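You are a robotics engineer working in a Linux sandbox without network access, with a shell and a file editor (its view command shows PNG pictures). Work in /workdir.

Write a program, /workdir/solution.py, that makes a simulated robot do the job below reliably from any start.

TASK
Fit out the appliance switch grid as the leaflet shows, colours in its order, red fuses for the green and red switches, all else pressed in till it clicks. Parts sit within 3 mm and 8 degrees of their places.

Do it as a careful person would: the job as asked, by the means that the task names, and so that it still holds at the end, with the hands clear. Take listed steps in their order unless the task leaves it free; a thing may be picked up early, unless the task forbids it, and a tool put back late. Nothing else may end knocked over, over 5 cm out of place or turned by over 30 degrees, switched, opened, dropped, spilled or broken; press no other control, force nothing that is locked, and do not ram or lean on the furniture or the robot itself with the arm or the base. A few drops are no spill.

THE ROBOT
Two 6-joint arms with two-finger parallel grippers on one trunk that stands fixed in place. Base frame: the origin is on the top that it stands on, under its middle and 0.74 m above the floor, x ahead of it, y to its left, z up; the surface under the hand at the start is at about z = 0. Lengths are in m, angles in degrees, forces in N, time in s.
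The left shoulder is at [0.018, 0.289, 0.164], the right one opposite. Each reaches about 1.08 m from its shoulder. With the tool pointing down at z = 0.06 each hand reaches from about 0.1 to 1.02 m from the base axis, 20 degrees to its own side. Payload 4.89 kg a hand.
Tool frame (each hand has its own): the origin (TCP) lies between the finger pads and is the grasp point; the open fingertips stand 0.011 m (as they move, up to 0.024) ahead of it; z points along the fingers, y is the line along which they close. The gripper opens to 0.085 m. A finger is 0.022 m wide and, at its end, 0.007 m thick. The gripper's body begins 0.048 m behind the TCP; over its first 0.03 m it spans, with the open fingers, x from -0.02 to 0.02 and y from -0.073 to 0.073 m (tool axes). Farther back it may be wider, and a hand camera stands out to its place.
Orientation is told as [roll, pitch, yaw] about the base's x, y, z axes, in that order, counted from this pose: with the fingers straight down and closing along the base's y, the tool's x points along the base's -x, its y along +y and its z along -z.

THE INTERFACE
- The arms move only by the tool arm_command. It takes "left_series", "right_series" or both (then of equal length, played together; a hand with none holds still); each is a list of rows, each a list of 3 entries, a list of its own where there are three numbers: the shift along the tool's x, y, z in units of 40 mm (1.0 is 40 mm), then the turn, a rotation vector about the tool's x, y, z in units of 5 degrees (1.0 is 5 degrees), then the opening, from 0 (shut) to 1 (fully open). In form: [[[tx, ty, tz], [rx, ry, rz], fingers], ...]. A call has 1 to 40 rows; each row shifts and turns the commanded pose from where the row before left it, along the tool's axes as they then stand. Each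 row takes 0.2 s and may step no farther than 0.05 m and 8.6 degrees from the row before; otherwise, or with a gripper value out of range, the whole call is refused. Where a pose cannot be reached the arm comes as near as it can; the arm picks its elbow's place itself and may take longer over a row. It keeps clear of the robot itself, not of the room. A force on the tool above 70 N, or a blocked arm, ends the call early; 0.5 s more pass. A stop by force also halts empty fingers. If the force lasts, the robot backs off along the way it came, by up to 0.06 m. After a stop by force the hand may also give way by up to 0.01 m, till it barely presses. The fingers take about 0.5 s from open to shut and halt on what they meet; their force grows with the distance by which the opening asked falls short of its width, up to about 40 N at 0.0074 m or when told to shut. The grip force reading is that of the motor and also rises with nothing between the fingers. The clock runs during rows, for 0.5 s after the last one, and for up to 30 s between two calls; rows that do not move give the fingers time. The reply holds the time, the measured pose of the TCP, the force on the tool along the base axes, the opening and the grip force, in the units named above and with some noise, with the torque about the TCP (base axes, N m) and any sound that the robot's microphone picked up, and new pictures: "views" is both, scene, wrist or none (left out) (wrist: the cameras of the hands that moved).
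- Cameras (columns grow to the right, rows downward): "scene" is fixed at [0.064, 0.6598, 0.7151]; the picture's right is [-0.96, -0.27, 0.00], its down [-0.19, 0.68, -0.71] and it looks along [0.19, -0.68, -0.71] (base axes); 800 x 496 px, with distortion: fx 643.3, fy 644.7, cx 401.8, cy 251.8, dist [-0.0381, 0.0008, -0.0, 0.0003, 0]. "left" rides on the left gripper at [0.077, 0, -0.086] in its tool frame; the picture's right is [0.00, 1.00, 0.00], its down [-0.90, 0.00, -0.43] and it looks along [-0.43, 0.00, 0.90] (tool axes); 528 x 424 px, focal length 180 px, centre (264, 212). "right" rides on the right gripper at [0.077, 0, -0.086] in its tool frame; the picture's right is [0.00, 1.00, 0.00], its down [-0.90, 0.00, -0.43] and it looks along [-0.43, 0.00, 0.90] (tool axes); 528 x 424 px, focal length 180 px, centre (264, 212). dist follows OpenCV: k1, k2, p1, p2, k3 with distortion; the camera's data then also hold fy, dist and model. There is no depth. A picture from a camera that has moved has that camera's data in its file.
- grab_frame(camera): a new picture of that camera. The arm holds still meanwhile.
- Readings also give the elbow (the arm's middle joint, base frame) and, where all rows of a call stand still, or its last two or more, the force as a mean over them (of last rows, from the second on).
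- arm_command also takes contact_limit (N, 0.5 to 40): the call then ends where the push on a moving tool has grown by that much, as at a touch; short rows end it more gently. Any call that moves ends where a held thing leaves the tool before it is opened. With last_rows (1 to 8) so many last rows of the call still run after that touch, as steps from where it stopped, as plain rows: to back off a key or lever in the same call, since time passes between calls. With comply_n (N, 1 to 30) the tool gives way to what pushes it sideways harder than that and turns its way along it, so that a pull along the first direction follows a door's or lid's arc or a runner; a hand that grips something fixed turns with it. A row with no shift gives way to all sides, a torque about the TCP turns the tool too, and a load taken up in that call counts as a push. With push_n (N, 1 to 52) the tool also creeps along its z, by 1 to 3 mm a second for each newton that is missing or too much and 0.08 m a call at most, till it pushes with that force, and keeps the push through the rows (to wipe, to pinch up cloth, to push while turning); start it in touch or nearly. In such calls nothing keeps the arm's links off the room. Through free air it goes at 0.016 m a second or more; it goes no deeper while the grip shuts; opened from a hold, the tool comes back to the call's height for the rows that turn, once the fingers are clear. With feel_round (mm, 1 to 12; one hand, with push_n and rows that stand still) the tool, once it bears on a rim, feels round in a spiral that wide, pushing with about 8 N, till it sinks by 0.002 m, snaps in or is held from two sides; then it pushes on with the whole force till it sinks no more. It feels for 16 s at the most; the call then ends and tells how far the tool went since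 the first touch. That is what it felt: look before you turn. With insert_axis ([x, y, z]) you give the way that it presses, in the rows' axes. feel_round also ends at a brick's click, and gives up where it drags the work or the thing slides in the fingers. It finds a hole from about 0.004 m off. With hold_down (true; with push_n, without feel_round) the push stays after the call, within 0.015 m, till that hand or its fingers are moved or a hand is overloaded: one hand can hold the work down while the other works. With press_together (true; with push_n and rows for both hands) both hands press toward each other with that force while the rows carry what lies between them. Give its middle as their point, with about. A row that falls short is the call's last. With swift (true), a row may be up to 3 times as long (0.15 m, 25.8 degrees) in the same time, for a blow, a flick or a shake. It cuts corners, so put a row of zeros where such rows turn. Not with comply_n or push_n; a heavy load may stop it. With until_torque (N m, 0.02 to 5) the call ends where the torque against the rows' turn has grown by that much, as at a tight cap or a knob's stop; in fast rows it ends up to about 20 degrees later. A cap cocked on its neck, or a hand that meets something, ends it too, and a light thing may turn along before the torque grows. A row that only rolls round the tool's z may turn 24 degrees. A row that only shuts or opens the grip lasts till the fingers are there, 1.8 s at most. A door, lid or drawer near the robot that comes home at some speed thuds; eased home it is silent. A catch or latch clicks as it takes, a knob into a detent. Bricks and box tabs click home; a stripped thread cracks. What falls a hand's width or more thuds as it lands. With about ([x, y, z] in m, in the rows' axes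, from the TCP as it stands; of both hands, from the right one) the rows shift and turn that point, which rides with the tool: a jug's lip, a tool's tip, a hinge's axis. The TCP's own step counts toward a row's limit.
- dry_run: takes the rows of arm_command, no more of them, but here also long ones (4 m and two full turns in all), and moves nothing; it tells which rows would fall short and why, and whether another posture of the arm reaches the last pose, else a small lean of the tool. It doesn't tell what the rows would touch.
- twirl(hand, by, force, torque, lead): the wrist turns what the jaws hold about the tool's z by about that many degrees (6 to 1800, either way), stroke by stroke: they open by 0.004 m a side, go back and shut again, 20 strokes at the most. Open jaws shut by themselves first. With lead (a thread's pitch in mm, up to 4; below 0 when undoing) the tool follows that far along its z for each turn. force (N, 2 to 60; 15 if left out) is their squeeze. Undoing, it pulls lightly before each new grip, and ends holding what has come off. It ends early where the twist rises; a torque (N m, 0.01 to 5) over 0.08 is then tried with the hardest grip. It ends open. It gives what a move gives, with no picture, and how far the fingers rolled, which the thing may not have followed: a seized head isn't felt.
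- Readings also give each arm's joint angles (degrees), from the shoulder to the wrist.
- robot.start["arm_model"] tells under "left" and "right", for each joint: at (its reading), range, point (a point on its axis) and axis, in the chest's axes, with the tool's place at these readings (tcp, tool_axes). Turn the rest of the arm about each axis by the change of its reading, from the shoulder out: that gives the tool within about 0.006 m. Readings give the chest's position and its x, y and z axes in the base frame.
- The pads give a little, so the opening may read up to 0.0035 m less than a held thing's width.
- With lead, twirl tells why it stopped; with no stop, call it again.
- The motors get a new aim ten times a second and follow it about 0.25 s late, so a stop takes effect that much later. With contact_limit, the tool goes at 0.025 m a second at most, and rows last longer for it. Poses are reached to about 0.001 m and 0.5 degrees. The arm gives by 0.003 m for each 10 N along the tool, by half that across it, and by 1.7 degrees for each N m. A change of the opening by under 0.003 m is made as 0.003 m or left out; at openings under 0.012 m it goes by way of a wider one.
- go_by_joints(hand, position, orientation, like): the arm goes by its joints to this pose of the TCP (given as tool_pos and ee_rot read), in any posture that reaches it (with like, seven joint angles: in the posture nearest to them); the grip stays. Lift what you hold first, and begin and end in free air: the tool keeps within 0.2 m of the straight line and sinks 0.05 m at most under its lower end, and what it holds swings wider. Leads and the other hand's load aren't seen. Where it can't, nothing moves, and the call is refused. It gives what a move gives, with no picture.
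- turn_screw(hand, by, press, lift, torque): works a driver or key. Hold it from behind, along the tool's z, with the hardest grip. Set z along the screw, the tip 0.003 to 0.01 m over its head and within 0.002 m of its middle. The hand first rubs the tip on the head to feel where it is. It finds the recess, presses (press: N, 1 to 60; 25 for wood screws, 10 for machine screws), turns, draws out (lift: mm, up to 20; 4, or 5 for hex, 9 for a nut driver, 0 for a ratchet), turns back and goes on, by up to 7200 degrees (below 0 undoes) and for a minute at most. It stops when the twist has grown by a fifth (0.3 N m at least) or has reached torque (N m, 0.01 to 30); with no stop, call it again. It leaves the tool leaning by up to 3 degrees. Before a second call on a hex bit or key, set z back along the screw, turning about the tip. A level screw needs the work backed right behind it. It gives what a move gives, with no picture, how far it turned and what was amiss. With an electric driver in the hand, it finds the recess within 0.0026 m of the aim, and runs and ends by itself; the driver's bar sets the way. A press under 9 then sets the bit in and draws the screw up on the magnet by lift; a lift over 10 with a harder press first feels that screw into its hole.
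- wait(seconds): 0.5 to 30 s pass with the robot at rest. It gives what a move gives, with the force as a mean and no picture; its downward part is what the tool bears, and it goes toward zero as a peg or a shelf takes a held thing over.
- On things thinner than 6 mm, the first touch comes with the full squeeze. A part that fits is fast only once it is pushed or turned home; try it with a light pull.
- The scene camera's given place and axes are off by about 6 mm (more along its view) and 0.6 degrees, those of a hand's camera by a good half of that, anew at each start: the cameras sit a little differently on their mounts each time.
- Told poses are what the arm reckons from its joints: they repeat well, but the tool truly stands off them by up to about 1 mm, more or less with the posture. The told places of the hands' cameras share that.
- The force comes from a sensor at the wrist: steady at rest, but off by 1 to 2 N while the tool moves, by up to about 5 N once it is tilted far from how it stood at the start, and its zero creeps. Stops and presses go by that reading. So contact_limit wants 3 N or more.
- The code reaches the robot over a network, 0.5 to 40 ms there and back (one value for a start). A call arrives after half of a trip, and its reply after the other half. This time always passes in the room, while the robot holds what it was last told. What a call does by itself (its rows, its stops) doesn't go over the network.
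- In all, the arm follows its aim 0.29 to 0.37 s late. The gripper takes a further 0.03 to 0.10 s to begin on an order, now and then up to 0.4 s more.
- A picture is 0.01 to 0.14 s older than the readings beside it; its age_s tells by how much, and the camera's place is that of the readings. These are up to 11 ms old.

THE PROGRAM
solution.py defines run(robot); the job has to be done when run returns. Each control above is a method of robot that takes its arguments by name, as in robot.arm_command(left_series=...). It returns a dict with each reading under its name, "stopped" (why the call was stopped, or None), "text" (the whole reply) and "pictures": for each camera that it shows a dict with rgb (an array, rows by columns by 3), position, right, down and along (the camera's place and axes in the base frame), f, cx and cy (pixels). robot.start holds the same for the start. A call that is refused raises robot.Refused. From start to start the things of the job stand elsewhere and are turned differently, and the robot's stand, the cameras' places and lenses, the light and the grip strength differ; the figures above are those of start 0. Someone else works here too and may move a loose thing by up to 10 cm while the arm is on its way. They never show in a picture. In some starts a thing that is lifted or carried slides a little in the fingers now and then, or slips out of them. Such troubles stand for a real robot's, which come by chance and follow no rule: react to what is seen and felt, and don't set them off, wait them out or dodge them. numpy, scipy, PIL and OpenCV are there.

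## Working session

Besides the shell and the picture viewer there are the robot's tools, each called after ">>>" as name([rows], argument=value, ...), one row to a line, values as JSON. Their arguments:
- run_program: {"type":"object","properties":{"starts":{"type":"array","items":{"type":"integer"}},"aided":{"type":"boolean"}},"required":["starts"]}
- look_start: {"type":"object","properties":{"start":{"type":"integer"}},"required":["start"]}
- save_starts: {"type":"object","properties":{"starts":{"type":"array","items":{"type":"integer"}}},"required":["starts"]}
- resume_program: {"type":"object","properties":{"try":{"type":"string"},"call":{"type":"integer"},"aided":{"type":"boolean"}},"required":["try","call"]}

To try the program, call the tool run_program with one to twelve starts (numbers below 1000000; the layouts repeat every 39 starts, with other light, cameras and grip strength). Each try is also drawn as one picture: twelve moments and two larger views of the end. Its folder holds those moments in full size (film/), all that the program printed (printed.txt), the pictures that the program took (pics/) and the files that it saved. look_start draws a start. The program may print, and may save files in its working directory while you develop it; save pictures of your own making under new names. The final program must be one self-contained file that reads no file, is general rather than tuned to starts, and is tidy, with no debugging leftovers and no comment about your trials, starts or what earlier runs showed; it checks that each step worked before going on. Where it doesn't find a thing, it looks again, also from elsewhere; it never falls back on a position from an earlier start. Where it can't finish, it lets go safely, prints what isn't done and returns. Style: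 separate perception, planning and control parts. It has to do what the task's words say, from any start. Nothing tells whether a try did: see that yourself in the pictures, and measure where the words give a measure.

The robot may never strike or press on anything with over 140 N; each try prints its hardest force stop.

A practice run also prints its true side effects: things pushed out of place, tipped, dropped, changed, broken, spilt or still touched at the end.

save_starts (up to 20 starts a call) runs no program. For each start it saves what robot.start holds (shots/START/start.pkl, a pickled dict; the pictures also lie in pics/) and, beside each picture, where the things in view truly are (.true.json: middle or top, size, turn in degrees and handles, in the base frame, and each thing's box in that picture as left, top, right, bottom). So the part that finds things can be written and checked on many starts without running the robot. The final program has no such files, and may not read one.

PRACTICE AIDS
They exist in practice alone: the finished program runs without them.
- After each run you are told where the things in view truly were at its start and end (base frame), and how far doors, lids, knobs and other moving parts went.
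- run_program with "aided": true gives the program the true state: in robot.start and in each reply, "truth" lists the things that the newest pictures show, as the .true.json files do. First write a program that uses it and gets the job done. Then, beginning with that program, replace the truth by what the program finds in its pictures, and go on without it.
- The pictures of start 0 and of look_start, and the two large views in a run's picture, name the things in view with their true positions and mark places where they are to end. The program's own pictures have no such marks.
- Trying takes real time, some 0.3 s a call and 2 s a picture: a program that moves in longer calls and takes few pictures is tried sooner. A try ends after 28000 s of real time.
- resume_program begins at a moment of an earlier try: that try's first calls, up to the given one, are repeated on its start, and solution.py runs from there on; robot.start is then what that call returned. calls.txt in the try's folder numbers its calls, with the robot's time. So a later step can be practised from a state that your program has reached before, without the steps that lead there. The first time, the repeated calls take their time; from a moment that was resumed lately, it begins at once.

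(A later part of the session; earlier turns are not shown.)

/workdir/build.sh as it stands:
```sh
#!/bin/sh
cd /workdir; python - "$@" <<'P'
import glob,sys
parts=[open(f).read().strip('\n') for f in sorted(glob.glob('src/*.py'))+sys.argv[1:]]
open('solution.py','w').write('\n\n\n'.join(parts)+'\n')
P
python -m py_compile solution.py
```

```bash
cd /workdir && cat src/h_control.py src/g_b_grips.py
```

```text
# ----------------------------------------------------------------------------
# Control: turning poses into rows, and keeping track of what the arms tell
# ----------------------------------------------------------------------------

ROWS_PER_CALL = 40
ROW_SHIFT, ROW_TURN = 0.04, 5.0
TOUCH, PUSH_STAGE, GIVE = 8, 18, 0.36 * MM


class Trouble(Exception):
    """A step did not come out as planned."""


class NoWay(Trouble):
    """An arm cannot get to a place."""


class Arm:
    def __init__(self, rig, side):
        self.rig, self.side = rig, side
        self.opening = FULL_GAP
        self.aim = None
        self.load = None
        self.grasp = None
        self.width = None

    def read(self, reply):
        roll, pitch, yaw = reply[self.side + "_ee_rot"]
        self.tool = pose(reply[self.side + "_tool_pos"], tool_axes(yaw, pitch, roll))
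        self.joints = np.delete(reply[self.side + "_joint angles"], 2)
        self.gap = reply[self.side + "_finger_gap"]
        self.force = np.array(reply[self.side + "_ft_force"])

    def links(self):
        return np.column_stack([forward(self.side, self.joints)[1][0], LINK_RADII])

    def hand(self):
        return hand_balls(round(min(self.gap, FULL_GAP) / MM))

    def bulk(self):
        """Balls of the hand and of what it holds, in the tool's frame."""
        if self.load is None:
            return self.hand()
        return np.vstack([placed(self.grasp, self.load.kind.balls), self.hand()])

    def fingers(self):
        return moved(finger_solids(self.gap), self.tool)

    def grip(self):
        return Grip(inverse(self.grasp), self.width)

    def holds(self, width, excess=1.5 * MM):
        """Whether the shut fingers have halted on something of this width."""
        return -3.8 * MM < self.gap - width < excess

    def down(self):
        """The downward direction in the tool's axes."""
        return list(-self.aim[2, :3])

    def rows(self, poses):
        """Rows that lead the commanded pose through these poses."""
        steps = inverse(np.array([self.aim, *poses[:-1]])) @ np.array(poses)
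        turns = Rotation.from_matrix(steps[:, :3, :3]).as_rotvec(degrees=True)
        return [[list(step[:3, 3] / ROW_SHIFT), list(spin / ROW_TURN), min(self.opening / FULL_GAP, 1.0)]
                for step, spin in zip(steps, turns)]

    def play(self, poses, picture=False, rehearse=False, **options):
        """Runs through the poses, one a row. Returns the last reply; a stop ends the run."""
        for first in range(0, len(poses), ROWS_PER_CALL):
            part = poses[first:first + ROWS_PER_CALL]
            series = {self.side + "_series": self.rows(part)}
            if rehearse and "fall short" in self.rig.robot.dry_run(**series)["text"]:
                raise NoWay("the arm cannot follow the way")
            if picture and first + ROWS_PER_CALL >= len(poses):
                options["views"] = "wrist"
            reply = self.rig.robot.arm_command(**series, **options)
            self.rig.read(reply)
            on_aim = near(part[-1], self.tool, 1.2 * MM, 0.7) and not reply["stopped"] and "push_n" not in options
            self.aim = blend(part[-1], self.tool, 3)[0] if on_aim else self.tool
            if reply["stopped"]:
                break
        return reply

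    def follow(self, postures, picture=False):
        """Moves the joints straight from one posture to the next."""
        poses, start = [], self.joints
        for goal in postures:
            share = np.linspace(0, 1, 60)
            tools = forward(self.side, start + share[:, None] * (goal - start))[0]
            effort = np.cumsum([0] + [max(d / 0.04, a / 7.5) + 1e-6 for d, a in map(difference, tools, tools[1:])])
            eased = np.linspace(-0.5, effort[-1] + 0.5, math.ceil(effort[-1]) + 2)[1:]
            poses += list(forward(self.side, start + np.interp(eased, effort, share)[:, None] * (goal - start))[0])
            poses.append(poses[-1])
            start = goal
        self._expect(self.play(poses + poses[-1:], picture, rehearse=True), poses[-1])

    def line(self, goal, step=0.02, picture=False, **options):
        """Moves the tool straight to a pose and lets it settle there."""
        distance, angle = difference(self.aim, goal)
        poses = list(blend(self.aim, goal, max(1, math.ceil(distance / step), math.ceil(angle / 6))))
        return self.play(poses + [goal] * (1 + picture), picture, **options)

    def move(self, goal, step=0.02, picture=False, **options):
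        self._expect(self.line(goal, step, picture, **options), goal)

    def feel(self, goal, slow=0.012):
        """Moves straight to a pose, slowly at the last, and stops at a touch. Returns the distance that is left."""
        distance = difference(self.aim, goal)[0]
        way = blend(self.aim, goal, max(1, round(distance / MM)))
        coarse = max(len(way) - round(slow / MM), 0)
        self.play([*way[4:coarse:5], *way[coarse + 1:-1:2], goal], contact_limit=TOUCH)
        return difference(self.tool, goal)[0]

    def push_down(self, force, **options):
        """Pushes ever harder, up to this force or till a click, and takes the load off again.

        Returns the tool's pose under the load."""
        clicks = self.rig.clicks
        for stage in np.linspace(0, force, 1 + math.ceil(force / PUSH_STAGE))[1:]:
            reply = self.play([self.aim] * 5, push_n=float(stage), insert_axis=self.down(), **options)
            if reply["stopped"] or self.rig.clicks > clicks:
                break
        loaded = self.tool
        if self.force[2] > 3:
            self.line(shifted(self.aim, GIVE * self.force[2] * Z), step=0.006)
        return loaded

    def set_gap(self, gap):
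        self.opening = gap
        self.play([self.aim])

    def release(self, room):
        self.load = None
        self.set_gap(self.gap + room)

    def _expect(self, reply, goal):
        if reply["stopped"] or not near(self.tool, goal, 4 * MM, 2.5):
            raise Trouble(reply["stopped"] or "the arm fell short")


class Rig:
    """Both arms and their cameras."""

    def __init__(self, robot):
        self.robot = robot
        self.arms = {side: Arm(self, side) for side in SIDES}
        self.lenses = {side: Lens() for side in SIDES}
        self.random = np.random.default_rng(0)
        self.view = None
        self.clicks = 0
        self.read(robot.start)
        for arm in self.arms.values():
            arm.aim = arm.tool

    def read(self, reply):
        for arm in self.arms.values():
            arm.read(reply)
        self.clicks += any(line.startswith("heard") and "snap" in line for line in reply.get("text", "").splitlines())
        for side in set(SIDES) & set(reply["pictures"]):
            own, other = self.arms[side], self.arms[other_side(side)]
            robot = [MAST, own.links()[:-3], other.links(), placed(other.tool, other.hand())]
            self.view = View(reply["pictures"][side], side, self.lenses[side], own.hand()[:-2], np.vstack(robot))

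    def travel(self, side, joints, obstacles, picture=False, park=True):
        """Takes one arm to a posture by a free route, with the other arm parked first."""
        arm, other = self.arms[side], self.arms[other_side(side)]
        if park and np.abs(other.joints - PARKED).max() > 3:
            self.park(other.side, obstacles)
        route = Space(side, arm.bulk(), obstacles, other.joints, other.bulk()).route(arm.joints, joints, self.random)
        if route is None:
            raise NoWay("there is no free way")
        arm.follow(route, picture)
        return self.view

    def park(self, side, obstacles):
        """Parks an arm, and before it the other one if that is in its way."""
        try:
            self.travel(side, PARKED, obstacles, park=False)
        except NoWay:
            self.travel(other_side(side), PARKED, obstacles, park=False)
            self.travel(side, PARKED, obstacles, park=False)

    def go(self, arm, tool, obstacles, **options):
        joints = joints_for(arm.side, tool)
        if not comfortable(joints)[0]:
            raise NoWay("the place is out of reach")
        return self.travel(arm.side, joints[0], obstacles, **options)

    def tour(self, stations, obstacles):
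        """Takes a picture at each of these sides and postures that can be reached, in a short order."""
        views, stations = [], list(stations)
        while stations:
            side, joints = stations.pop(np.argmin([self.effort(*station) for station in stations]))
            with contextlib.suppress(NoWay):
                views.append(self.travel(side, joints, obstacles, picture=True))
        return views

    def effort(self, side, joints):
        """A measure of how far the arms have to go till one of them has this posture."""
        changes = np.array([joints - self.arms[side].joints, PARKED - self.arms[other_side(side)].joints])
        return np.linalg.norm(changes * JOINT_WEIGHTS, axis=1) @ (1, 3)
# ----------------------------------------------------------------------------
# Planning: grips, handovers and the way into the box
# ----------------------------------------------------------------------------

FINGER_ROOMS = np.array([7, 3.5, 1.5]) * MM
LEANS = np.array([0, 12, -12, 24, -24])
LEAST_DEPTH = 6 * MM
RELEASE = 6 * MM
PICK_BACK, HANDOVER_BACK = 0.07, 0.05
HOVER, HIGH_HOVER = 9 * MM, 0.05
EASY_POSTURE = np.array([15.0, 5.0, 100.0, 100.0, 90.0, 0.0])
MEETING_ZONE, MEETING_ROOM = ((0.2, -0.22, 0.14), (0.42, 0.22, 0.28)), 0.01
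DRAG = 0.016


def hand_at(gap):
    return hand_balls(round(min(gap, FULL_GAP) / MM))


def backed(tool, distance):
    return tool @ pose(-distance * Z)


def strain(joints):
    return np.linalg.norm((joints - EASY_POSTURE) * JOINT_WEIGHTS, axis=-1)


def grips_all_round(grips, symmetries):
    """The poses, widths, depths and merits of these grips on each of the part's like sides."""
    poses = symmetries[:, None] @ np.array([grip.pose for grip in grips])
    figures = np.tile([(grip.width, grip.depth, grip.merit) for grip in grips], (len(symmetries), 1))
    return poses.reshape(-1, 4, 4), *figures.T


def plan_seating(world, slot, side, grip):
    """The seat, among those that the part's symmetry allows, that suits this arm and grip; None if none does."""
    handling = slot.kind.handling
    seats = slot.seat @ handling.symmetries
    tools = world.board @ seats @ grip.pose
    upright = tools[:, 2, 2] < -0.9
    if not upright.any():
        return None
    seats, tools, obstacles = seats[upright], tools[upright], world.obstacles()
    joints = joints_for(side, tools)
    rooms = np.min([free_space(side, obstacles, hand_at(grip.width + more)).room(joints) for more in (0, RELEASE)]
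                   + [free_space(side, obstacles, hand_at(grip.width)).room(
                       joints_for(side, shifted(tools, (handling.engage + HIGH_HOVER) * Z))) - 0.01], axis=0)
    if rooms.max() < -0.5 * MM:
        return None
    along_row = np.abs(tools[:, :3, 1] @ world.board[:3, 0])
    return seats[np.argmax(np.minimum(rooms, 2 * MM) / MM + 3 * along_row - np.nan_to_num(strain(joints)) / 50
                           - 1000 * (rooms < -0.5 * MM))]


def plan_press(world, slot, effort):
    """The arm and the tool's pose that put the fingertips on the seated part, for the least effort."""
    gap, level = slot.kind.handling.press
    obstacles, options = world.obstacles(next((p for p in world.loose if world.stands_in(slot, p)), None)), []
    for side, grip in itertools.product(SIDES, top_grips(gap / MM, level / MM, 0)):
        tool = world.board @ slot.seat @ grip.pose
        joints = joints_for(side, shifted(np.array([tool, tool]), np.outer([0.005, 0.05], Z)))
        if free_space(side, obstacles, hand_at(gap)).room(joints).min() > 0:
            options.append((effort(side, joints[1]), side, tool))
    return min(options, key=lambda option: option[0])[1:] if options else None


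def plan_meeting(world, giver, held, taken, random):
    """The pose of a part in free air at which one arm can take it from the other; None if there is none."""
    taker, count, obstacles = other_side(giver), 30000, world.airspace()
    poses = pose(random.uniform(*MEETING_ZONE, (count, 3)), Rotation.random(count, random).as_matrix())
    giving, taking = hand_at(held.width + 2 * RELEASE), hand_at(taken.width + 2 * FINGER_ROOMS[0])
    ways = [(giver, held.pose), (taker, taken.pose), (giver, backed(held.pose, HANDOVER_BACK)),
            (taker, backed(taken.pose, HANDOVER_BACK))]
    joints = np.array([joints_for(side, poses @ grip) for side, grip in ways])
    able = np.flatnonzero(np.all([comfortable(postures) for postures in joints], axis=0))
    for (side, _), postures in zip(ways[2:], joints[2:]):
        flanges = forward(side, postures[able])[1][:, LINK_OF_BALL > FOREARM_LINK][:, ::2]
        able = able[obstacles.distance(flanges, LINK_RADII[-1]) > LINK_SLACK + MEETING_ROOM]
    costs = strain(joints[0]) + strain(joints[1]) + 300 * poses[:, 2, 3] + 25 * world.over_box(poses[:, :3, 3], 0.03)
    for index in able[np.argsort(costs[able])[:60]]:
        give, take, give_back, take_back = joints[:, index]
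        spaces = Space(giver, giving, obstacles, take, taking), Space(taker, taking, obstacles, give, giving)
        if (all(space.room(back)[0] > MEETING_ROOM and space.room(close, meeting=True)[0] > MEETING_ROOM
                for space, close, back in zip(spaces, (give, take), (give_back, take_back)))
                and free_space(giver, obstacles, giving).room(give)[0] > MEETING_ROOM):
            return poses[index]
    return None


def hands_apart(held, grips):
    """For each of these grips, how near the hand comes to one that holds the part already."""
    holding = placed(held.pose, np.vstack([hand_at(held.width), hand_at(held.width + 2 * RELEASE)]))
    gaps = []
    for grip in grips:
        hand = np.vstack([hand_at(grip.width), hand_at(grip.width + 2 * FINGER_ROOMS[0])])
        tools = np.array([backed(grip.pose, back) for back in (0, 0.01, 0.025)])
        gaps.append(ball_distance(apply(tools, hand[:, :3]), hand[:, 3], holding[:, :3], holding[:, 3]).min())
    return np.array(gaps)


def plan_handover(world, slot, giver, held, least_gap, random):
    """A grip by which the other hand can fit the part, and the part's pose for the handover; or None."""
    handling = slot.kind.handling
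    grips = [grip for grip in map(Grip, *grips_all_round(handling.fitting, handling.symmetries))
             if grip.pose[:3, 2] @ held.pose[:3, 2] < 0.4]
    gaps = hands_apart(held, grips)
    camera_away = np.array([grip.pose[:3, 0] @ held.pose[:3, 2] for grip in grips])
    merits = np.minimum(gaps, 6 * MM) / MM + [grip.merit for grip in grips] + 3 * camera_away
    suitable = (grips[index] for index in np.argsort(-merits) if gaps[index] > least_gap
                and plan_seating(world, slot, other_side(giver), grips[index]) is not None)
    for grip in itertools.islice(suitable, 4):
        meeting = plan_meeting(world, giver, held, grip, random)
        if meeting is not None:
            return grip, meeting
    return None


@dataclass(eq=False)
class Pick:
    """reach: the tool's pose in the part's frame before the fingers shut and turn the part square to them;
    leeway: by how much the fingers may stop short of it."""
    part: Part
    side: str
    grip: Grip
    reach: np.ndarray
    opening: float
    leeway: float
    merit: float


def pick_rooms(obstacles, side, tools, width, opening):
    """The clearance of an arm at each of these tool poses, with the fingers open and shut."""
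    hand = np.vstack([hand_at(opening), hand_at(width)])
    rooms = np.zeros(len(tools))
    for balls in (hand[hand[:, 3] <= MM], hand):
        free = rooms > -3 * MM
        rooms[free] = obstacles.distance(apply(tools[free], balls[:, :3]), balls[:, 3])
    free, space = rooms > -3 * MM, free_space(side, obstacles, hand_at(opening))
    for way, spare in ((tools, 0), (backed(tools, PICK_BACK), 0.008), (shifted(tools, PICK_BACK * Z), 0.008)):
        rooms[free] = np.minimum(rooms[free], space.room(joints_for(side, way[free])) - spare)
    return rooms


def pick_options(world, part, least_room):
    """The ways to take hold of a part, from the best on."""
    handling, obstacles = part.kind.handling, world.obstacles(part)
    poses, widths, depths, merits = grips_all_round(handling.fitting + handling.lifting, handling.symmetries)
    leans = np.array([pose(0.015 * Z, turn(X, lean)) @ pose(-0.015 * Z) for lean in LEANS])
    downward = np.flatnonzero((part.pose @ poses)[:, 2, 2] < -0.45)
    tools = part.pose @ poses[downward, None] @ leans
    leeways = depths[downward, None] - np.outer(widths[downward] / 2, np.tan(np.radians(np.abs(LEANS)))) - LEAST_DEPTH
    hopes = np.full((len(SIDES), len(FINGER_ROOMS), *tools.shape[:2]), -np.inf)
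    for hope, side in zip(hopes, SIDES):
        joints = joints_for(side, tools)
        able = (comfortable(joints) & (tools[..., 2, 2].ravel() < -0.6)).reshape(tools.shape[:2])
        able &= (leeways > 0) & (not part.kind.solids[0].round) | (LEANS == 0)
        costs = strain(joints).reshape(able.shape) / 25 + np.abs(LEANS) / 2.5 + 15 * tools[..., 2, 2]
        for failed in (tool for failed_side, tool in part.failed_grips if failed_side == side):
            costs += 8 * ((tools[..., :3, :3] * failed[:3, :3]).sum(axis=(2, 3)) > 2.85)
        hope[:, able] = (merits[downward, None] - costs)[able] + 3 * np.log(FINGER_ROOMS / MM)[:, None]
    order = np.argsort(-hopes, axis=None)[:np.isfinite(hopes).sum()]
    waiting = []
    for batch in np.array_split(order, 1 + len(order) // 600):
        arms, rooms, rows, columns = np.unravel_index(batch, hopes.shape)
        own = downward[rows]
        openings = widths[own] + 2 * FINGER_ROOMS[rooms] + np.abs(LEANS)[columns] * 0.5 * MM
        settings = np.column_stack([arms, widths[own], openings])
        for arm, width, opening in np.unique(settings, axis=0):
            alike, side = np.flatnonzero((settings == (arm, width, opening)).all(axis=1)), SIDES[int(arm)]
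            clearances = pick_rooms(obstacles, side, tools[rows[alike], columns[alike]], width, opening)
            waiting += [Pick(part, side, Grip(poses[own[k]], width), poses[own[k]] @ leans[columns[k]], opening,
                             leeways[rows[k], columns[k]], hopes.flat[batch[k]] + crowding(room))
                        for k, room in zip(alike, clearances) if room > least_room]
        waiting.sort(key=lambda pick: pick.merit)
        while waiting and waiting[-1].merit >= hopes.flat[batch[-1]]:
            yield waiting.pop()
    yield from reversed(waiting)


def crowding(room):
    """What it costs a pick to have so little room."""
    return min(room / MM - 5, 0) + 3 * min(room / MM - 2.5, 0)


def plan_pick(world, part, slot, random):
    """The best pick that leads to the slot, or else one that at least gets the part out into the open; or None."""
    obstacles, roundabout, dead_ends = world.obstacles(part), None, []
    least_room = (0.5 + 1.2 * min(part.misses, 2)) * MM
    for pick in itertools.islice(pick_options(world, part, least_room), 200):
        tool, grip = part.pose @ pick.reach, pick.grip
        if any(side == pick.side and near(T, grip.pose, 4 * MM, 10) for side, T in dead_ends):
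            continue
        space = free_space(pick.side, obstacles, hand_at(pick.opening))
        if space.line_room(backed(tool, PICK_BACK), tool) < least_room:
            continue
        if (plan_seating(world, slot, pick.side, grip) is not None
                or plan_handover(world, slot, pick.side, grip, 1.5 * MM, random) is not None):
            return pick
        pick.merit -= 14
        roundabout = roundabout or pick
        dead_ends.append((pick.side, grip.pose))
        if len(dead_ends) == 10:
            break
    return roundabout


def plan_put_down(world, side, bulk):
    """A pose with the tool pointing down from which what it holds can be lowered onto free ground; or None."""
    around, (low, high) = world.around(), world.region()
    spots = grid(*(np.arange(a + 0.04, b - 0.04, 0.025) for a, b in zip(low, high)), [0.0]).reshape(-1, 3)
    nearby = grid(*[np.linspace(-0.05, 0.05, 21)] * 2, [0.0]).reshape(-1, 3)
    spots = spots[np.ptp(around.floor(spots[:, None] + nearby), axis=1) < MM]
    spots[:, 2] = around.floor(spots) + (bulk[:, 2] + bulk[:, 3]).max() + 0.015
    tools = pose(spots[:, None], np.array([tool_axes(yaw) for yaw in range(0, 360, 90)])).reshape(-1, 4, 4)
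    space = free_space(side, world.obstacles(), bulk)
    joints, above = joints_for(side, tools), joints_for(side, shifted(tools, PICK_BACK * Z))
    able = np.flatnonzero(np.minimum(space.room(joints), space.room(above)) > 0.013)
    return tools[able[strain(joints[able]).argmin()]] if len(able) else None


def plan_drag(world, part):
    """For a part that is hemmed in: an arm, the pose of its shut fingers on top, and a shift that frees it; or None."""
    around, obstacles, skin = world.around(part), world.obstacles(part), apply(part.pose, part.kind.skin)
    top = np.append(part.pose[:2, 3], skin[:, 2].max())
    halo = skin[:, None] + grid(*[[-DRAG, 0, DRAG]] * 2, [0]).reshape(-1, 3)
    stands = np.array([SHOULDER * MIRROR[side] for side in SIDES] + [-0.03 * X])

    def hindrance(shift):
        way = skin + np.linspace(0.1, 1, 10)[:, None, None] * shift
        blocked, crowded = around.floor(way) > way[..., 2] + 2 * MM, around.floor(halo + shift) > part.pose[2, 3]
        headroom = obstacles.distance((top + shift + FAR * Z)[None], 0.0)
        to_robot = np.linalg.norm((top + shift - stands)[:, :2], axis=1).min()
        return 20 * blocked.mean() + crowded.mean() - 10 * (headroom + min(to_robot, 0.18)) + np.linalg.norm(shift)

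    shifts = [length * turn(Z, angle) @ X for angle in range(0, 360, 30) for length in (DRAG, 2 * DRAG)]
    axes = np.array([tool_axes(yaw, pitch) for yaw in range(0, 360, 15) for pitch in (0, 25, -25, 48, -48)])
    tips = fingertip(0) * Z - np.outer(np.sign(axes[:, 2, 0].round(3)), HALF_FINGER * MM * X)
    on_top = pose(top - (axes @ tips[..., None])[..., 0], axes)
    for lead, shift in itertools.product((0, 0.4, 0.7), sorted(shifts, key=hindrance)[:3]):
        options, tools = [], shifted(on_top, lead * part.kind.half.min() * unit(shift))
        for side in SIDES:
            space, ways = free_space(side, obstacles, hand_at(0)), (0, shift, PICK_BACK * Z, shift + PICK_BACK * Z)
            rooms = np.min([space.room(joints_for(side, shifted(tools, way))) for way in ways], axis=0)
            costs = strain(joints_for(side, tools)) + 500 * axes[:, 2, 2] - 5 * np.minimum(rooms / MM, 8)
            options += [(cost, side, tool) for cost, tool, room in zip(costs, tools, rooms) if room > 0]
        if options:
            return (*min(options, key=lambda option: option[0])[1:], shift)
    return None
```

```bash
cd /workdir && ./build.sh dev/log.py && grep -n "14 + 9" solution.py && cat dev/log.py && ls runs | tail -5
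```

```text
1192:    for _ in range(14 + 9 * count):
import pickle, time, traceback
_T0=time.time(); _LOG=open('log.txt','w',buffering=1); _S=dict(call=0,clock=0,pic=0); _VIEWS=[]; _EV=[]
def _log(*a): print(f"[{_S['call']} {_S['clock']:.0f}s {time.time()-_T0:.0f}r p{_S['pic']}]",*a,file=_LOG)
def _n(T): return ' '.join(f'{v:.1f}' for v in np.r_[T[:3,3]*1000,Rotation.from_matrix(T[:3,:3]).as_rotvec(degrees=True)])
def _d(A,B,axes=np.eye(3)):
    e=pose_errors(A,B); return ' '.join(f'{v:.1f}' for v in np.r_[e[:3]@axes*1000,np.degrees(e[3:]@axes)])
_COMMON=('clock','left_','right_','chest','stops so','picture','left joints','right joints')
_read=Rig.read
def _rd(self,reply):
    _read(self,reply); _S['clock']=reply.get('clock',0); _S['rig']=self
    for side in set(SIDES)&set(reply['pictures']):
        self.view.index=_S['pic']=len(_VIEWS); _VIEWS.append(dict(picture=reply['pictures'][side],side=side,joints={k:a.joints for k,a in self.arms.items()},gaps={k:a.gap for k,a in self.arms.items()},tool=self.arms[side].tool))
    extra=[l[:170] for l in reply.get('text','').splitlines() if not l.startswith(_COMMON) and l.strip() and '.png' not in l]
    extra=[l.replace('the force on the tool changed by as much as was asked','touch').split('; the commanded')[0] for l in extra]
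    if extra and _S['call']: _log('   text:',' | '.join(extra))
Rig.read=_rd
def _wrap(owner,name,after,before=None):
    old=owner[name] if isinstance(owner,dict) else getattr(owner,name)
    def new(*a,**k):
        t=time.time(); b=before(*a,**k) if before else None
        r=old(*a,**k)
        try: after(r,b,time.time()-t,*a,**k)
        except Exception: _log('logger',traceback.format_exc()[-300:])
        return r
    if isinstance(owner,dict): owner[name]=new
    else: setattr(owner,name,new)
_G=globals(); _no=lambda *a,**k:None
def _idx(views): return [getattr(v,'index',-1) for v in views]
def _fh(r,b,t,kind,view,expected,tool,fingers,freedom):
    views=[view]
    _log(f'  fit_held {kind.name} {r[1]:.2f} d',_d(r[0],expected,tool[:3,:3])); _EV.append(('held',kind.name,_idx(views),expected,tool,r[0],r[1]))
_wrap(_G,'fit_held',_fh)
def _cf(r,b,t,kind,views,poses,around,freedom,**k):
    if len(views)==1: _log(f'  confirm {kind.name} {r[1]:.2f} d',_d(r[0],poses[0])); _EV.append(('confirm',kind.name,_idx(views),poses[0],None,r[0],r[1]))
_wrap(_G,'confirm',_cf)
def _fb(r,b,t,w,views,hiding): _log('  board d','NONE' if r is None else _d(r,b)); _EV.append(('board','',_idx(views),b,None,r,0))
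_wrap(World,'follow_board',_fb,lambda w,*a:w.board)
def _up(r,b,t,w,views,low,high,wary):
    _log(f'update {len(views)} views {np.round(low,2)} {np.round(high,2)} {t:.0f}s lost',[p.kind.name for p in w.lost],'new',[(p.kind.name,_n(p.pose)) for p in w.loose if p in b and len(b)<10])
    _EV.append(('update','',_idx(views),low,high,[(p.kind.name,p.pose) for p in w.loose],dict(board=w.board,leaflet=w.leaflet,done=[s.done for s in w.slots]))); _S['world']=w
_wrap(World,'update',_up,lambda w,*a,**k:list(w.lost))
def _f(a): return ' '.join(f'{v:.0f}' for v in a.force)
_wrap(Arm,'feel',lambda r,b,t,a,goal,**k:_log('  feel left',_d(a.tool,goal),'F',_f(a)))
_wrap(Arm,'push_down',lambda r,b,t,a,force,**k:_log(f'  push {force} {k or ""} went',_d(r,b),'F',_f(a),f'z {r[2,3]*1000:.1f} {a.tool[2,3]*1000:.1f}'),lambda a,*r,**k:a.tool)
_wrap(Arm,'set_gap',lambda r,b,t,a,gap:_log(f'  shut {a.gap*1000:.1f} F',_f(a)) if gap==0 else None)
_wrap(Hands,'pick_up',_no,lambda h,p:_log(f'PICK {p.part.kind.name} {p.side} at',_n(p.part.pose),f'w {p.grip.width*1000:.1f} open {p.opening*1000:.1f} merit {p.merit:.0f} tilt {np.degrees(np.arccos(min(1,-(p.part.pose@p.reach)[2,2]))):.0f}'))
_wrap(Hands,'hand_over',_no,lambda h,a,s:_log('HANDOVER from',a.side))
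_wrap(Hands,'insert',lambda r,*a:_log('  clicked',r),lambda h,a,s:_log('INSERT',s.kind.name,a.side,_n(s.seat)[:16],'grasp',_n(a.grasp)))
_wrap(Hands,'press_home',lambda r,*a:_log('  pressed',r),lambda h,s:_log('PRESS'))
_wrap(Hands,'put_down',_no,lambda h,a:_log('PUTDOWN',a.side))
_wrap(Hands,'drag_free',_no,lambda h,p:_log('DRAG',_n(p.pose)))
_wrap(World,'_credit',lambda r,b,t,w,kind,wary,T,share:_log(f'   credit {kind.name} {share:.2f}>{r:.2f}',_n(T)) if w.outset is not None else _EV.append(('first',kind.name,[-1],T,share)))
_wrap(_G,'plan_pick',lambda r,b,t,w,part,slot,rnd:_log(f'   plan_pick {part.kind.name} {t:.0f}s',r and round(r.merit),_n(part.pose)) if r is None or t>25 else None)
_print=print
def print(*a,**k):
    if 'file' not in k: _log('!!',*a)
    if 'file' in k or not a[0].startswith('Trying'): _print(*a,**k)
_run=run
class _Robot:
    def __init__(s,r): s.r=r
    def __getattr__(s,name):
        f=getattr(s.r,name)
        if name in('arm_command','grab_frame','dry_run'):
            def g(**k): _S['call']+=1; return f(**k)
            return g
        return f
def run(robot):
    try: _run(_Robot(robot))
    except Exception: _log(traceback.format_exc()); _print(traceback.format_exc()[-500:])
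    finally:
        w=_S.get('world')
        for v in _VIEWS: v['picture']=dict(v['picture'],rgb=cv2.imencode('.png',v['picture']['rgb'])[1])
        pickle.dump(_VIEWS,open('views.pkl','wb')); pickle.dump(dict(events=_EV,lenses={k:(l.mount,l.gains) for k,l in _S['rig'].lenses.items()},cloth=None if w is None else np.float32(w.cloth)),open('events.pkl','wb'))
020_start123
020_start124
020_start125
020_start126
021_start0
```

>>> run_program(starts=[164,157,190,192,177,184])

```text
start 164: the program ran to its end; ended at 1557 s after 767 calls; force stops 0; side effects: none; picture: runs/022_start164/film.png
truly, at the start (base frame, m): blue fridge switch middle [0.252, 0.282, 0.025], turned -86.0 degrees; fuse holder middle [0.373, 0.172, 0.024], turned 111.0 degrees; fuse cap middle [0.226, -0.033, 0.021], turned 12.0 degrees; green hood switch middle [0.376, 0.045, 0.025], turned -98.0 degrees; fuse holder middle [0.112, 0.126, 0.012], turned -153.0 degrees; fuse cap middle [0.43, 0.054, 0.009], turned 166.0 degrees; fuse holder middle [0.104, 0.282, 0.012], turned 54.0 degrees; fuse cap middle [0.154, -0.08, 0.021], turned -19.0 degrees; red hob switch middle [0.103, 0.196, 0.013], turned 123.0 degrees; fuse holder middle [0.256, 0.394, 0.024], turned -178.0 degrees; fuse cap middle [0.163, -0.146, 0.021], turned 98.0 degrees; cover plate middle [0.36, 0.31, 0.024], turned -90.0 degrees; cover plate middle [0.36, -0.09, 0.024], turned -90.0 degrees; name strip middle [0.39, 0.116, 0.019], turned 2.0 degrees; blue work t-shirt middle [0.328, 0.579, 0.054], its own corners (two of the hem, then the upper outer ends) [[0.417, 0.55, 0.002], [0.368, 0.568, 0.001], [0.431, 0.64, 0.016], [0.401, 0.622, 0.005]], the middle of its top edge [0.298, 0.584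, 0.098], 10% lying open; folded blue t-shirt middle [0.341, -0.347, 0.029], turned -89.0 degrees
truly, at the end (base frame, m): blue fridge switch middle [0.194, 0.155, 0.046], turned -91.0 degrees; fuse holder middle [0.29, 0.155, 0.043], turned 90.0 degrees; fuse cap middle [0.29, 0.127, 0.071], turned -74.0 degrees; green hood switch middle [0.194, 0.127, 0.046], turned 90.0 degrees; fuse holder middle [0.29, 0.127, 0.043], turned -90.0 degrees; fuse cap middle [0.29, 0.155, 0.071], turned 78.0 degrees; yellow washer switch middle [0.194, 0.099, 0.046], turned -90.0 degrees; fuse holder middle [0.29, 0.071, 0.043], turned 90.0 degrees; fuse cap middle [0.29, 0.099, 0.071], turned -103.0 degrees; red hob switch middle [0.194, 0.071, 0.046], turned -90.0 degrees; fuse holder middle [0.29, 0.099, 0.043], turned -90.0 degrees; fuse cap middle [0.29, 0.071, 0.071], turned 5.0 degrees; cover plate middle [0.29, 0.113, 0.056], turned 90.0 degrees; cover plate middle [0.194, 0.113, 0.056], turned -90.0 degrees; name strip middle [0.242, 0.113, 0.056], turned -90.0 degrees
All is fitted.

start 157: the program ran to its end; ended at 1907 s after 1001 calls; force stops 0; side effects: none; picture: runs/022_start157/film.png
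truly, at the start (base frame, m): blue fridge switch middle [0.174, 0.104, 0.013], turned -84.0 degrees; fuse holder middle [0.325, 0.135, 0.031], turned -90.0 degrees; fuse cap middle [0.189, -0.114, 0.009], turned 170.0 degrees; green hood switch middle [0.269, 0.137, 0.025], turned -141.0 degrees; fuse holder middle [0.325, 0.181, 0.031], turned -90.0 degrees; fuse cap middle [0.477, -0.043, 0.009], turned -72.0 degrees; yellow washer switch middle [0.235, 0.313, 0.02], turned 87.0 degrees; fuse holder middle [0.153, 0.234, 0.012], turned 143.0 degrees; fuse cap middle [0.27, -0.201, 0.021], turned 126.0 degrees; red hob switch middle [0.178, 0.169, 0.018], turned 176.0 degrees; fuse holder middle [0.319, 0.297, 0.024], turned -153.0 degrees; fuse cap middle [0.333, -0.194, 0.021], turned 122.0 degrees; cover plate middle [0.41, 0.21, 0.024], turned -90.0 degrees; cover plate middle [0.41, -0.19, 0.024], turned -90.0 degrees; name strip middle [0.477, 0.141, 0.007], turned -87.0 degrees; switch grid leaflet middle [0.616, 0.013, 0.133], turned -93.0 degrees
truly, at the end (base frame, m): blue fridge switch middle [0.243, 0.053, 0.046], turned 90.0 degrees; fuse holder middle [0.339, 0.048, 0.057], turned -90.0 degrees; fuse cap middle [0.189, -0.114, 0.009], turned 170.0 degrees; green hood switch middle [0.243, 0.025, 0.046], turned -90.0 degrees; fuse holder middle [0.339, -0.003, 0.043], turned -90.0 degrees; fuse cap middle [0.477, -0.043, 0.009], turned -72.0 degrees; yellow washer switch middle [0.243, -0.003, 0.046], turned -90.0 degrees; fuse holder middle [0.317, 0.152, 0.024], turned 90.0 degrees; fuse cap middle [0.27, -0.201, 0.021], turned 126.0 degrees; red hob switch middle [0.243, -0.031, 0.046], turned -90.0 degrees; fuse holder middle [0.339,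 -0.031, 0.043], turned 90.0 degrees; fuse cap middle [0.333, -0.194, 0.021], turned 122.0 degrees; cover plate middle [0.41, 0.21, 0.024], turned -90.0 degrees; cover plate middle [0.41, -0.19, 0.024], turned -90.0 degrees; name strip middle [0.477, 0.141, 0.007], turned -87.0 degrees
Stopping: the fuse holder could not be fitted
Not fitted: fuse holder, fuse holder, cover plate, cover plate, brown fuse, red fuse, brown fuse, red fuse, fuse cap, fuse cap, fuse cap, fuse cap, name strip

start 190: the program ran to its end; ended at 1038 s after 552 calls; force stops 0; side effects: none; picture: runs/022_start190/film.png
truly, at the start (base frame, m): blue fridge switch middle [0.298, 0.168, 0.025], turned -87.0 degrees; fuse holder middle [0.136, -0.097, 0.02], turned -160.0 degrees; fuse cap middle [0.121, 0.043, 0.009], turned -15.0 degrees; green hood switch middle [0.096, 0.182, 0.013], turned 180.0 degrees; fuse holder middle [0.277, 0.264, 0.024], turned -24.0 degrees; fuse cap middle [0.128, 0.122, 0.009], turned 1.0 degrees; fuse holder middle [0.352, 0.003, 0.024], turned -167.0 degrees; fuse cap middle [0.114, -0.167, 0.009], turned -4.0 degrees; red hob switch middle [0.218, 0.19, 0.025], turned -111.0 degrees; fuse holder middle [0.275, 0.323, 0.031], turned -90.0 degrees; fuse cap middle [0.251, -0.141, 0.021], turned -147.0 degrees; cover plate middle [0.36, 0.26, 0.024], turned -90.0 degrees; cover plate middle [0.36, -0.14, 0.024], turned -90.0 degrees; name strip middle [0.128, 0.283, 0.007], turned 85.0 degrees; blue work t-shirt middle [0.328, 0.529, 0.054], its own corners (two of the hem, then the upper outer ends) [[0.417, 0.5, 0.002], [0.368, 0.518, 0.001], [0.431, 0.59, 0.016], [0.401, 0.572, 0.005]], the middle of its top edge [0.298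, 0.534, 0.098], 10% lying open; switch grid leaflet middle [0.587, 0.162, 0.133], turned -90.0 degrees
truly, at the end (base frame, m): blue fridge switch middle [0.193, 0.102, 0.046], turned -90.0 degrees; fuse holder middle [0.289, 0.018, 0.043], turned 91.0 degrees; fuse cap middle [0.289, 0.074, 0.071], turned 43.0 degrees; green hood switch middle [0.193, 0.074, 0.046], turned -90.0 degrees; fuse holder middle [0.289, 0.074, 0.043], turned 90.0 degrees; fuse cap middle [0.289, 0.046, 0.071], turned 84.0 degrees; yellow washer switch middle [0.193, 0.046, 0.046], turned -90.0 degrees; fuse holder middle [0.289, 0.046, 0.043], turned -89.0 degrees; fuse cap middle [0.289, 0.018, 0.071], turned 115.0 degrees; red hob switch middle [0.193, 0.018, 0.046], turned -90.0 degrees; fuse holder middle [0.289, 0.102, 0.043], turned -90.0 degrees; fuse cap middle [0.289, 0.102, 0.071], turned 180.0 degrees; cover plate middle [0.289, 0.06, 0.056], turned -90.0 degrees; cover plate middle [0.193, 0.06, 0.056], turned -90.0 degrees; name strip middle [0.241, 0.06, 0.056], turned -90.0 degrees
All is fitted.

start 192: the program ran to its end; ended at 1360 s after 701 calls; force stops 0; side effects: none; picture: runs/022_start192/film.png
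truly, at the start (base frame, m): blue fridge switch middle [0.195, 0.277, 0.034], turned -90.0 degrees; fuse holder middle [0.126, 0.002, 0.012], turned 7.0 degrees; fuse cap middle [0.291, -0.11, 0.021], turned 151.0 degrees; green hood switch middle [0.137, 0.179, 0.02], turned -180.0 degrees; fuse holder middle [0.303, 0.272, 0.024], turned 7.0 degrees; fuse cap middle [0.193, 0.175, 0.021], turned 49.0 degrees; fuse holder middle [0.132, 0.253, 0.017], turned -179.0 degrees; fuse cap middle [0.409, -0.154, 0.021], turned 178.0 degrees; red hob switch middle [0.265, 0.18, 0.025], turned -173.0 degrees; fuse holder middle [0.289, 0.34, 0.024], turned -93.0 degrees; fuse cap middle [0.139, -0.194, 0.008], turned 91.0 degrees; cover plate middle [0.36, 0.26, 0.024], turned -90.0 degrees; cover plate middle [0.36, -0.14, 0.024], turned -90.0 degrees; name strip middle [0.383, 0.125, 0.019], turned 135.0 degrees; blue work t-shirt middle [0.328, 0.529, 0.054], its own corners (two of the hem, then the upper outer ends) [[0.417, 0.5, 0.002], [0.368, 0.518, 0.001], [0.431, 0.59, 0.016], [0.401, 0.572, 0.005]], the middle of its top edge [0.298, 0.534, 0.098], 10% lying open; switch grid leaflet middle [0.576, 0.021, 0.133], turned -88.0 degrees
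truly, at the end (base frame, m): blue fridge switch middle [0.194, 0.101, 0.046], turned -89.0 degrees; fuse holder middle [0.29, 0.018, 0.043], turned -89.0 degrees; fuse cap middle [0.29, 0.074, 0.071], turned 119.0 degrees; green hood switch middle [0.194, 0.073, 0.046], turned -89.0 degrees; fuse holder middle [0.29, 0.102, 0.043], turned 90.0 degrees; fuse cap middle [0.29, 0.046, 0.071], turned 82.0 degrees; yellow washer switch middle [0.194, 0.045, 0.046], turned -89.0 degrees; fuse holder middle [0.29, 0.046, 0.043], turned -89.0 degrees; fuse cap middle [0.29, 0.102, 0.071], turned -117.0 degrees; red hob switch middle [0.194, 0.017, 0.046], turned -89.0 degrees; fuse holder middle [0.29, 0.074, 0.043], turned -89.0 degrees; fuse cap middle [0.29, 0.018, 0.071], turned 142.0 degrees; cover plate middle [0.194, 0.059, 0.056], turned -89.0 degrees; cover plate middle [0.29, 0.06, 0.056], turned -90.0 degrees; name strip middle [0.242, 0.06, 0.056], turned -90.0 degrees
All is fitted.

start 177: the program ran to its end; ended at 1057 s after 557 calls; force stops 0; side effects: none; picture: runs/022_start177/film.png
truly, at the start (base frame, m): brown fuse middle [0.24, -0.157, 0.025], turned -90.0 degrees; red fuse middle [0.24, -0.115, 0.025], turned -90.0 degrees; brown fuse middle [0.24, -0.199, 0.025], turned -90.0 degrees; red fuse middle [0.24, -0.241, 0.025], turned -90.0 degrees; blue fridge switch middle [0.176, -0.012, 0.013], turned -7.0 degrees; fuse holder middle [0.152, 0.205, 0.012], turned 164.0 degrees; fuse cap middle [0.164, -0.165, 0.009], turned -139.0 degrees; green hood switch middle [0.178, 0.145, 0.013], turned -1.0 degrees; fuse holder middle [0.252, 0.137, 0.024], turned -164.0 degrees; fuse cap middle [0.416, -0.047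, 0.021], turned 114.0 degrees; yellow washer switch middle [0.219, 0.271, 0.025], turned 39.0 degrees; fuse holder middle [0.161, 0.061, 0.012], turned -75.0 degrees; fuse cap middle [0.315, -0.207, 0.021], turned -90.0 degrees; red hob switch middle [0.32, 0.221, 0.025], turned -91.0 degrees; fuse holder middle [0.325, 0.273, 0.031], turned -90.0 degrees; fuse cap middle [0.495, -0.209, 0.009], turned -43.0 degrees
truly, at the end (base frame, m): blue fridge switch middle [0.243, 0.052, 0.046], turned 90.0 degrees; fuse holder middle [0.339, -0.005, 0.043], turned -90.0 degrees; fuse cap middle [0.339, -0.005, 0.071], turned -165.0 degrees; green hood switch middle [0.243, 0.024, 0.046], turned -90.0 degrees; fuse holder middle [0.339, 0.023, 0.043], turned -90.0 degrees; fuse cap middle [0.339, 0.051, 0.071], turned 108.0 degrees; yellow washer switch middle [0.243, -0.005, 0.046], turned -90.0 degrees; fuse holder middle [0.339, -0.033, 0.043], turned 90.0 degrees; fuse cap middle [0.339, 0.023, 0.071], turned -22.0 degrees; red hob switch middle [0.243, -0.032, 0.046], turned -90.0 degrees; fuse holder middle [0.339, 0.051, 0.043], turned -90.0 degrees; fuse cap middle [0.339, -0.033, 0.071], turned -134.0 degrees; cover plate middle [0.339, 0.009, 0.056], turned -91.0 degrees; cover plate middle [0.243, 0.01, 0.056], turned -91.0 degrees; name strip middle [0.291, 0.009, 0.056], turned -90.0 degrees
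All is fitted.

start 184: the program ran to its end; ended at 1433 s after 734 calls; force stops 1, the hardest at 70 N; side effects: none; picture: runs/022_start184/film.png
truly, at the start (base frame, m): blue fridge switch middle [0.154, 0.23, 0.013], turned 161.0 degrees; fuse holder middle [0.299, 0.122, 0.024], turned 51.0 degrees; fuse cap middle [0.421, -0.091, 0.021], turned -87.0 degrees; green hood switch middle [0.178, 0.154, 0.018], turned -177.0 degrees; fuse holder middle [0.235, 0.233, 0.024], turned 70.0 degrees; fuse cap middle [0.182, -0.099, 0.008], turned -85.0 degrees; yellow washer switch middle [0.187, 0.292, 0.021], turned -160.0 degrees; fuse holder middle [0.154, 0.019, 0.012], turned 145.0 degrees; fuse cap middle [0.191, -0.22, 0.009], turned -66.0 degrees; red hob switch middle [0.245, 0.181, 0.034], turned -90.0 degrees; fuse holder middle [0.302, 0.288, 0.024], turned -11.0 degrees; fuse cap middle [0.331, -0.211, 0.021], turned 138.0 degrees; cover plate middle [0.41, 0.21, 0.024], turned -90.0 degrees; cover plate middle [0.41, -0.19, 0.024], turned -90.0 degrees; name strip middle [0.432, 0.068, 0.019], turned 149.0 degrees; switch grid leaflet middle [0.648, 0.023, 0.133], turned -95.0 degrees
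truly, at the end (base frame, m): blue fridge switch middle [0.243, 0.051, 0.046], turned -90.0 degrees; fuse holder middle [0.339, 0.051, 0.043], turned -90.0 degrees; fuse cap middle [0.339, 0.051, 0.071], turned -28.0 degrees; green hood switch middle [0.243, 0.023, 0.046], turned -90.0 degrees; fuse holder middle [0.339, -0.033, 0.043], turned -89.0 degrees; fuse cap middle [0.339, -0.033, 0.071], turned -3.0 degrees; yellow washer switch middle [0.243, -0.005, 0.046], turned -90.0 degrees; fuse holder middle [0.339, 0.023, 0.043], turned 90.0 degrees; fuse cap middle [0.339, -0.005, 0.071], turned 16.0 degrees; red hob switch middle [0.243, -0.033, 0.046], turned -90.0 degrees; fuse holder middle [0.339, -0.005, 0.043], turned 90.0 degrees; fuse cap middle [0.339, 0.023, 0.071], turned -152.0 degrees; cover plate middle [0.339, 0.009, 0.056], turned -90.0 degrees; cover plate middle [0.243, 0.009, 0.056], turned -90.0 degrees; name strip middle [0.291, 0.009, 0.056], turned -90.0 degrees
All is fitted.
```

```bash
cd /workdir && cp -r src src_bak_022 && for s in 164 157 190 192 177 184; do echo "== $s"; grep -n '!!' runs/022_start$s/log.txt | cut -c1-170; done
```

```text
== 164
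47:[162 341s 531r p57] !! Trying again: the yellow switch had to be drawn into the open
75:[236 498s 709r p79] !! Trying again: the yellow switch is out of the grip
167:[406 856s 1151r p122] !! Trying again: the fingers did not get the fuse holder
176:[442 938s 1229r p135] !! Trying again: the fingers did not get the fuse holder
187:[477 1011s 1307r p149] !! Trying again: the other hand cannot take the fuse holder
385:[767 1557s 2058r p230] !! All is fitted.
== 157
6:[104 214s 378r p45] !! Trying again: the fingers did not get the blue switch
98:[267 525s 745r p90] !! Trying again: stopped in row 6 (right hand): the held thing left the tool; the commanded pose is now the measured one
111:[311 610s 823r p108] !! Trying again: the arm fell short
161:[406 790s 1036r p136] !! Trying again: the other hand cannot take the fuse holder
176:[451 876s 1116r p152] !! Trying again: the other hand cannot take the fuse holder
191:[496 961s 1193r p168] !! Trying again: the other hand cannot take the fuse holder
206:[541 1047s 1276r p184] !! Trying again: the other hand cannot take the fuse holder
221:[586 1132s 1364r p200] !! Trying again: the other hand cannot take the fuse holder
236:[631 1216s 1448r p216] !! Trying again: the other hand cannot take the fuse holder
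251:[676 1300s 1527r p232] !! Trying again: the other hand cannot take the fuse holder
266:[721 1384s 1612r p248] !! Trying again: the other hand cannot take the fuse holder
281:[766 1467s 1696r p264] !! Trying again: the other hand cannot take the fuse holder
296:[811 1551s 1781r p280] !! Trying again: the other hand cannot take the fuse holder
311:[856 1636s 1864r p296] !! Trying again: the other hand cannot take the fuse holder
326:[901 1720s 1942r p312] !! Trying again: the other hand cannot take the fuse holder
341:[946 1804s 2022r p328] !! Trying again: the other hand cannot take the fuse holder
356:[991 1890s 2106r p344] !! Trying again: the other hand cannot take the fuse holder
357:[991 1890s 2106r p344] !! Stopping: the fuse holder could not be fitted
362:[1001 1907s 2122r p344] !! Not fitted: fuse holder, fuse holder, cover plate, cover plate, brown fuse, red fuse, brown fuse, red fuse, fuse cap, fuse cap, fuse cap, f
== 190
331:[552 1038s 1441r p157] !! All is fitted.
== 192
43:[151 320s 505r p58] !! Trying again: the other hand cannot take the yellow switch
309:[556 1084s 1531r p164] !! Trying again: the other hand cannot take the fuse cap
341:[633 1232s 1711r p186] !! Trying again: the fingers did not get the name strip
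367:[701 1360s 1855r p207] !! All is fitted.
== 177
331:[557 1057s 1475r p158] !! All is fitted.
== 184
46:[170 328s 533r p62] !! Trying again: the yellow switch is out of the grip
114:[294 570s 796r p96] !! Trying again: the fingers did not get the fuse holder
313:[590 1161s 1580r p180] !! Trying again: the other hand cannot take the fuse cap
346:[667 1306s 1755r p202] !! Trying again: the fingers did not get the name strip
371:[734 1433s 1890r p223] !! All is fitted.
```

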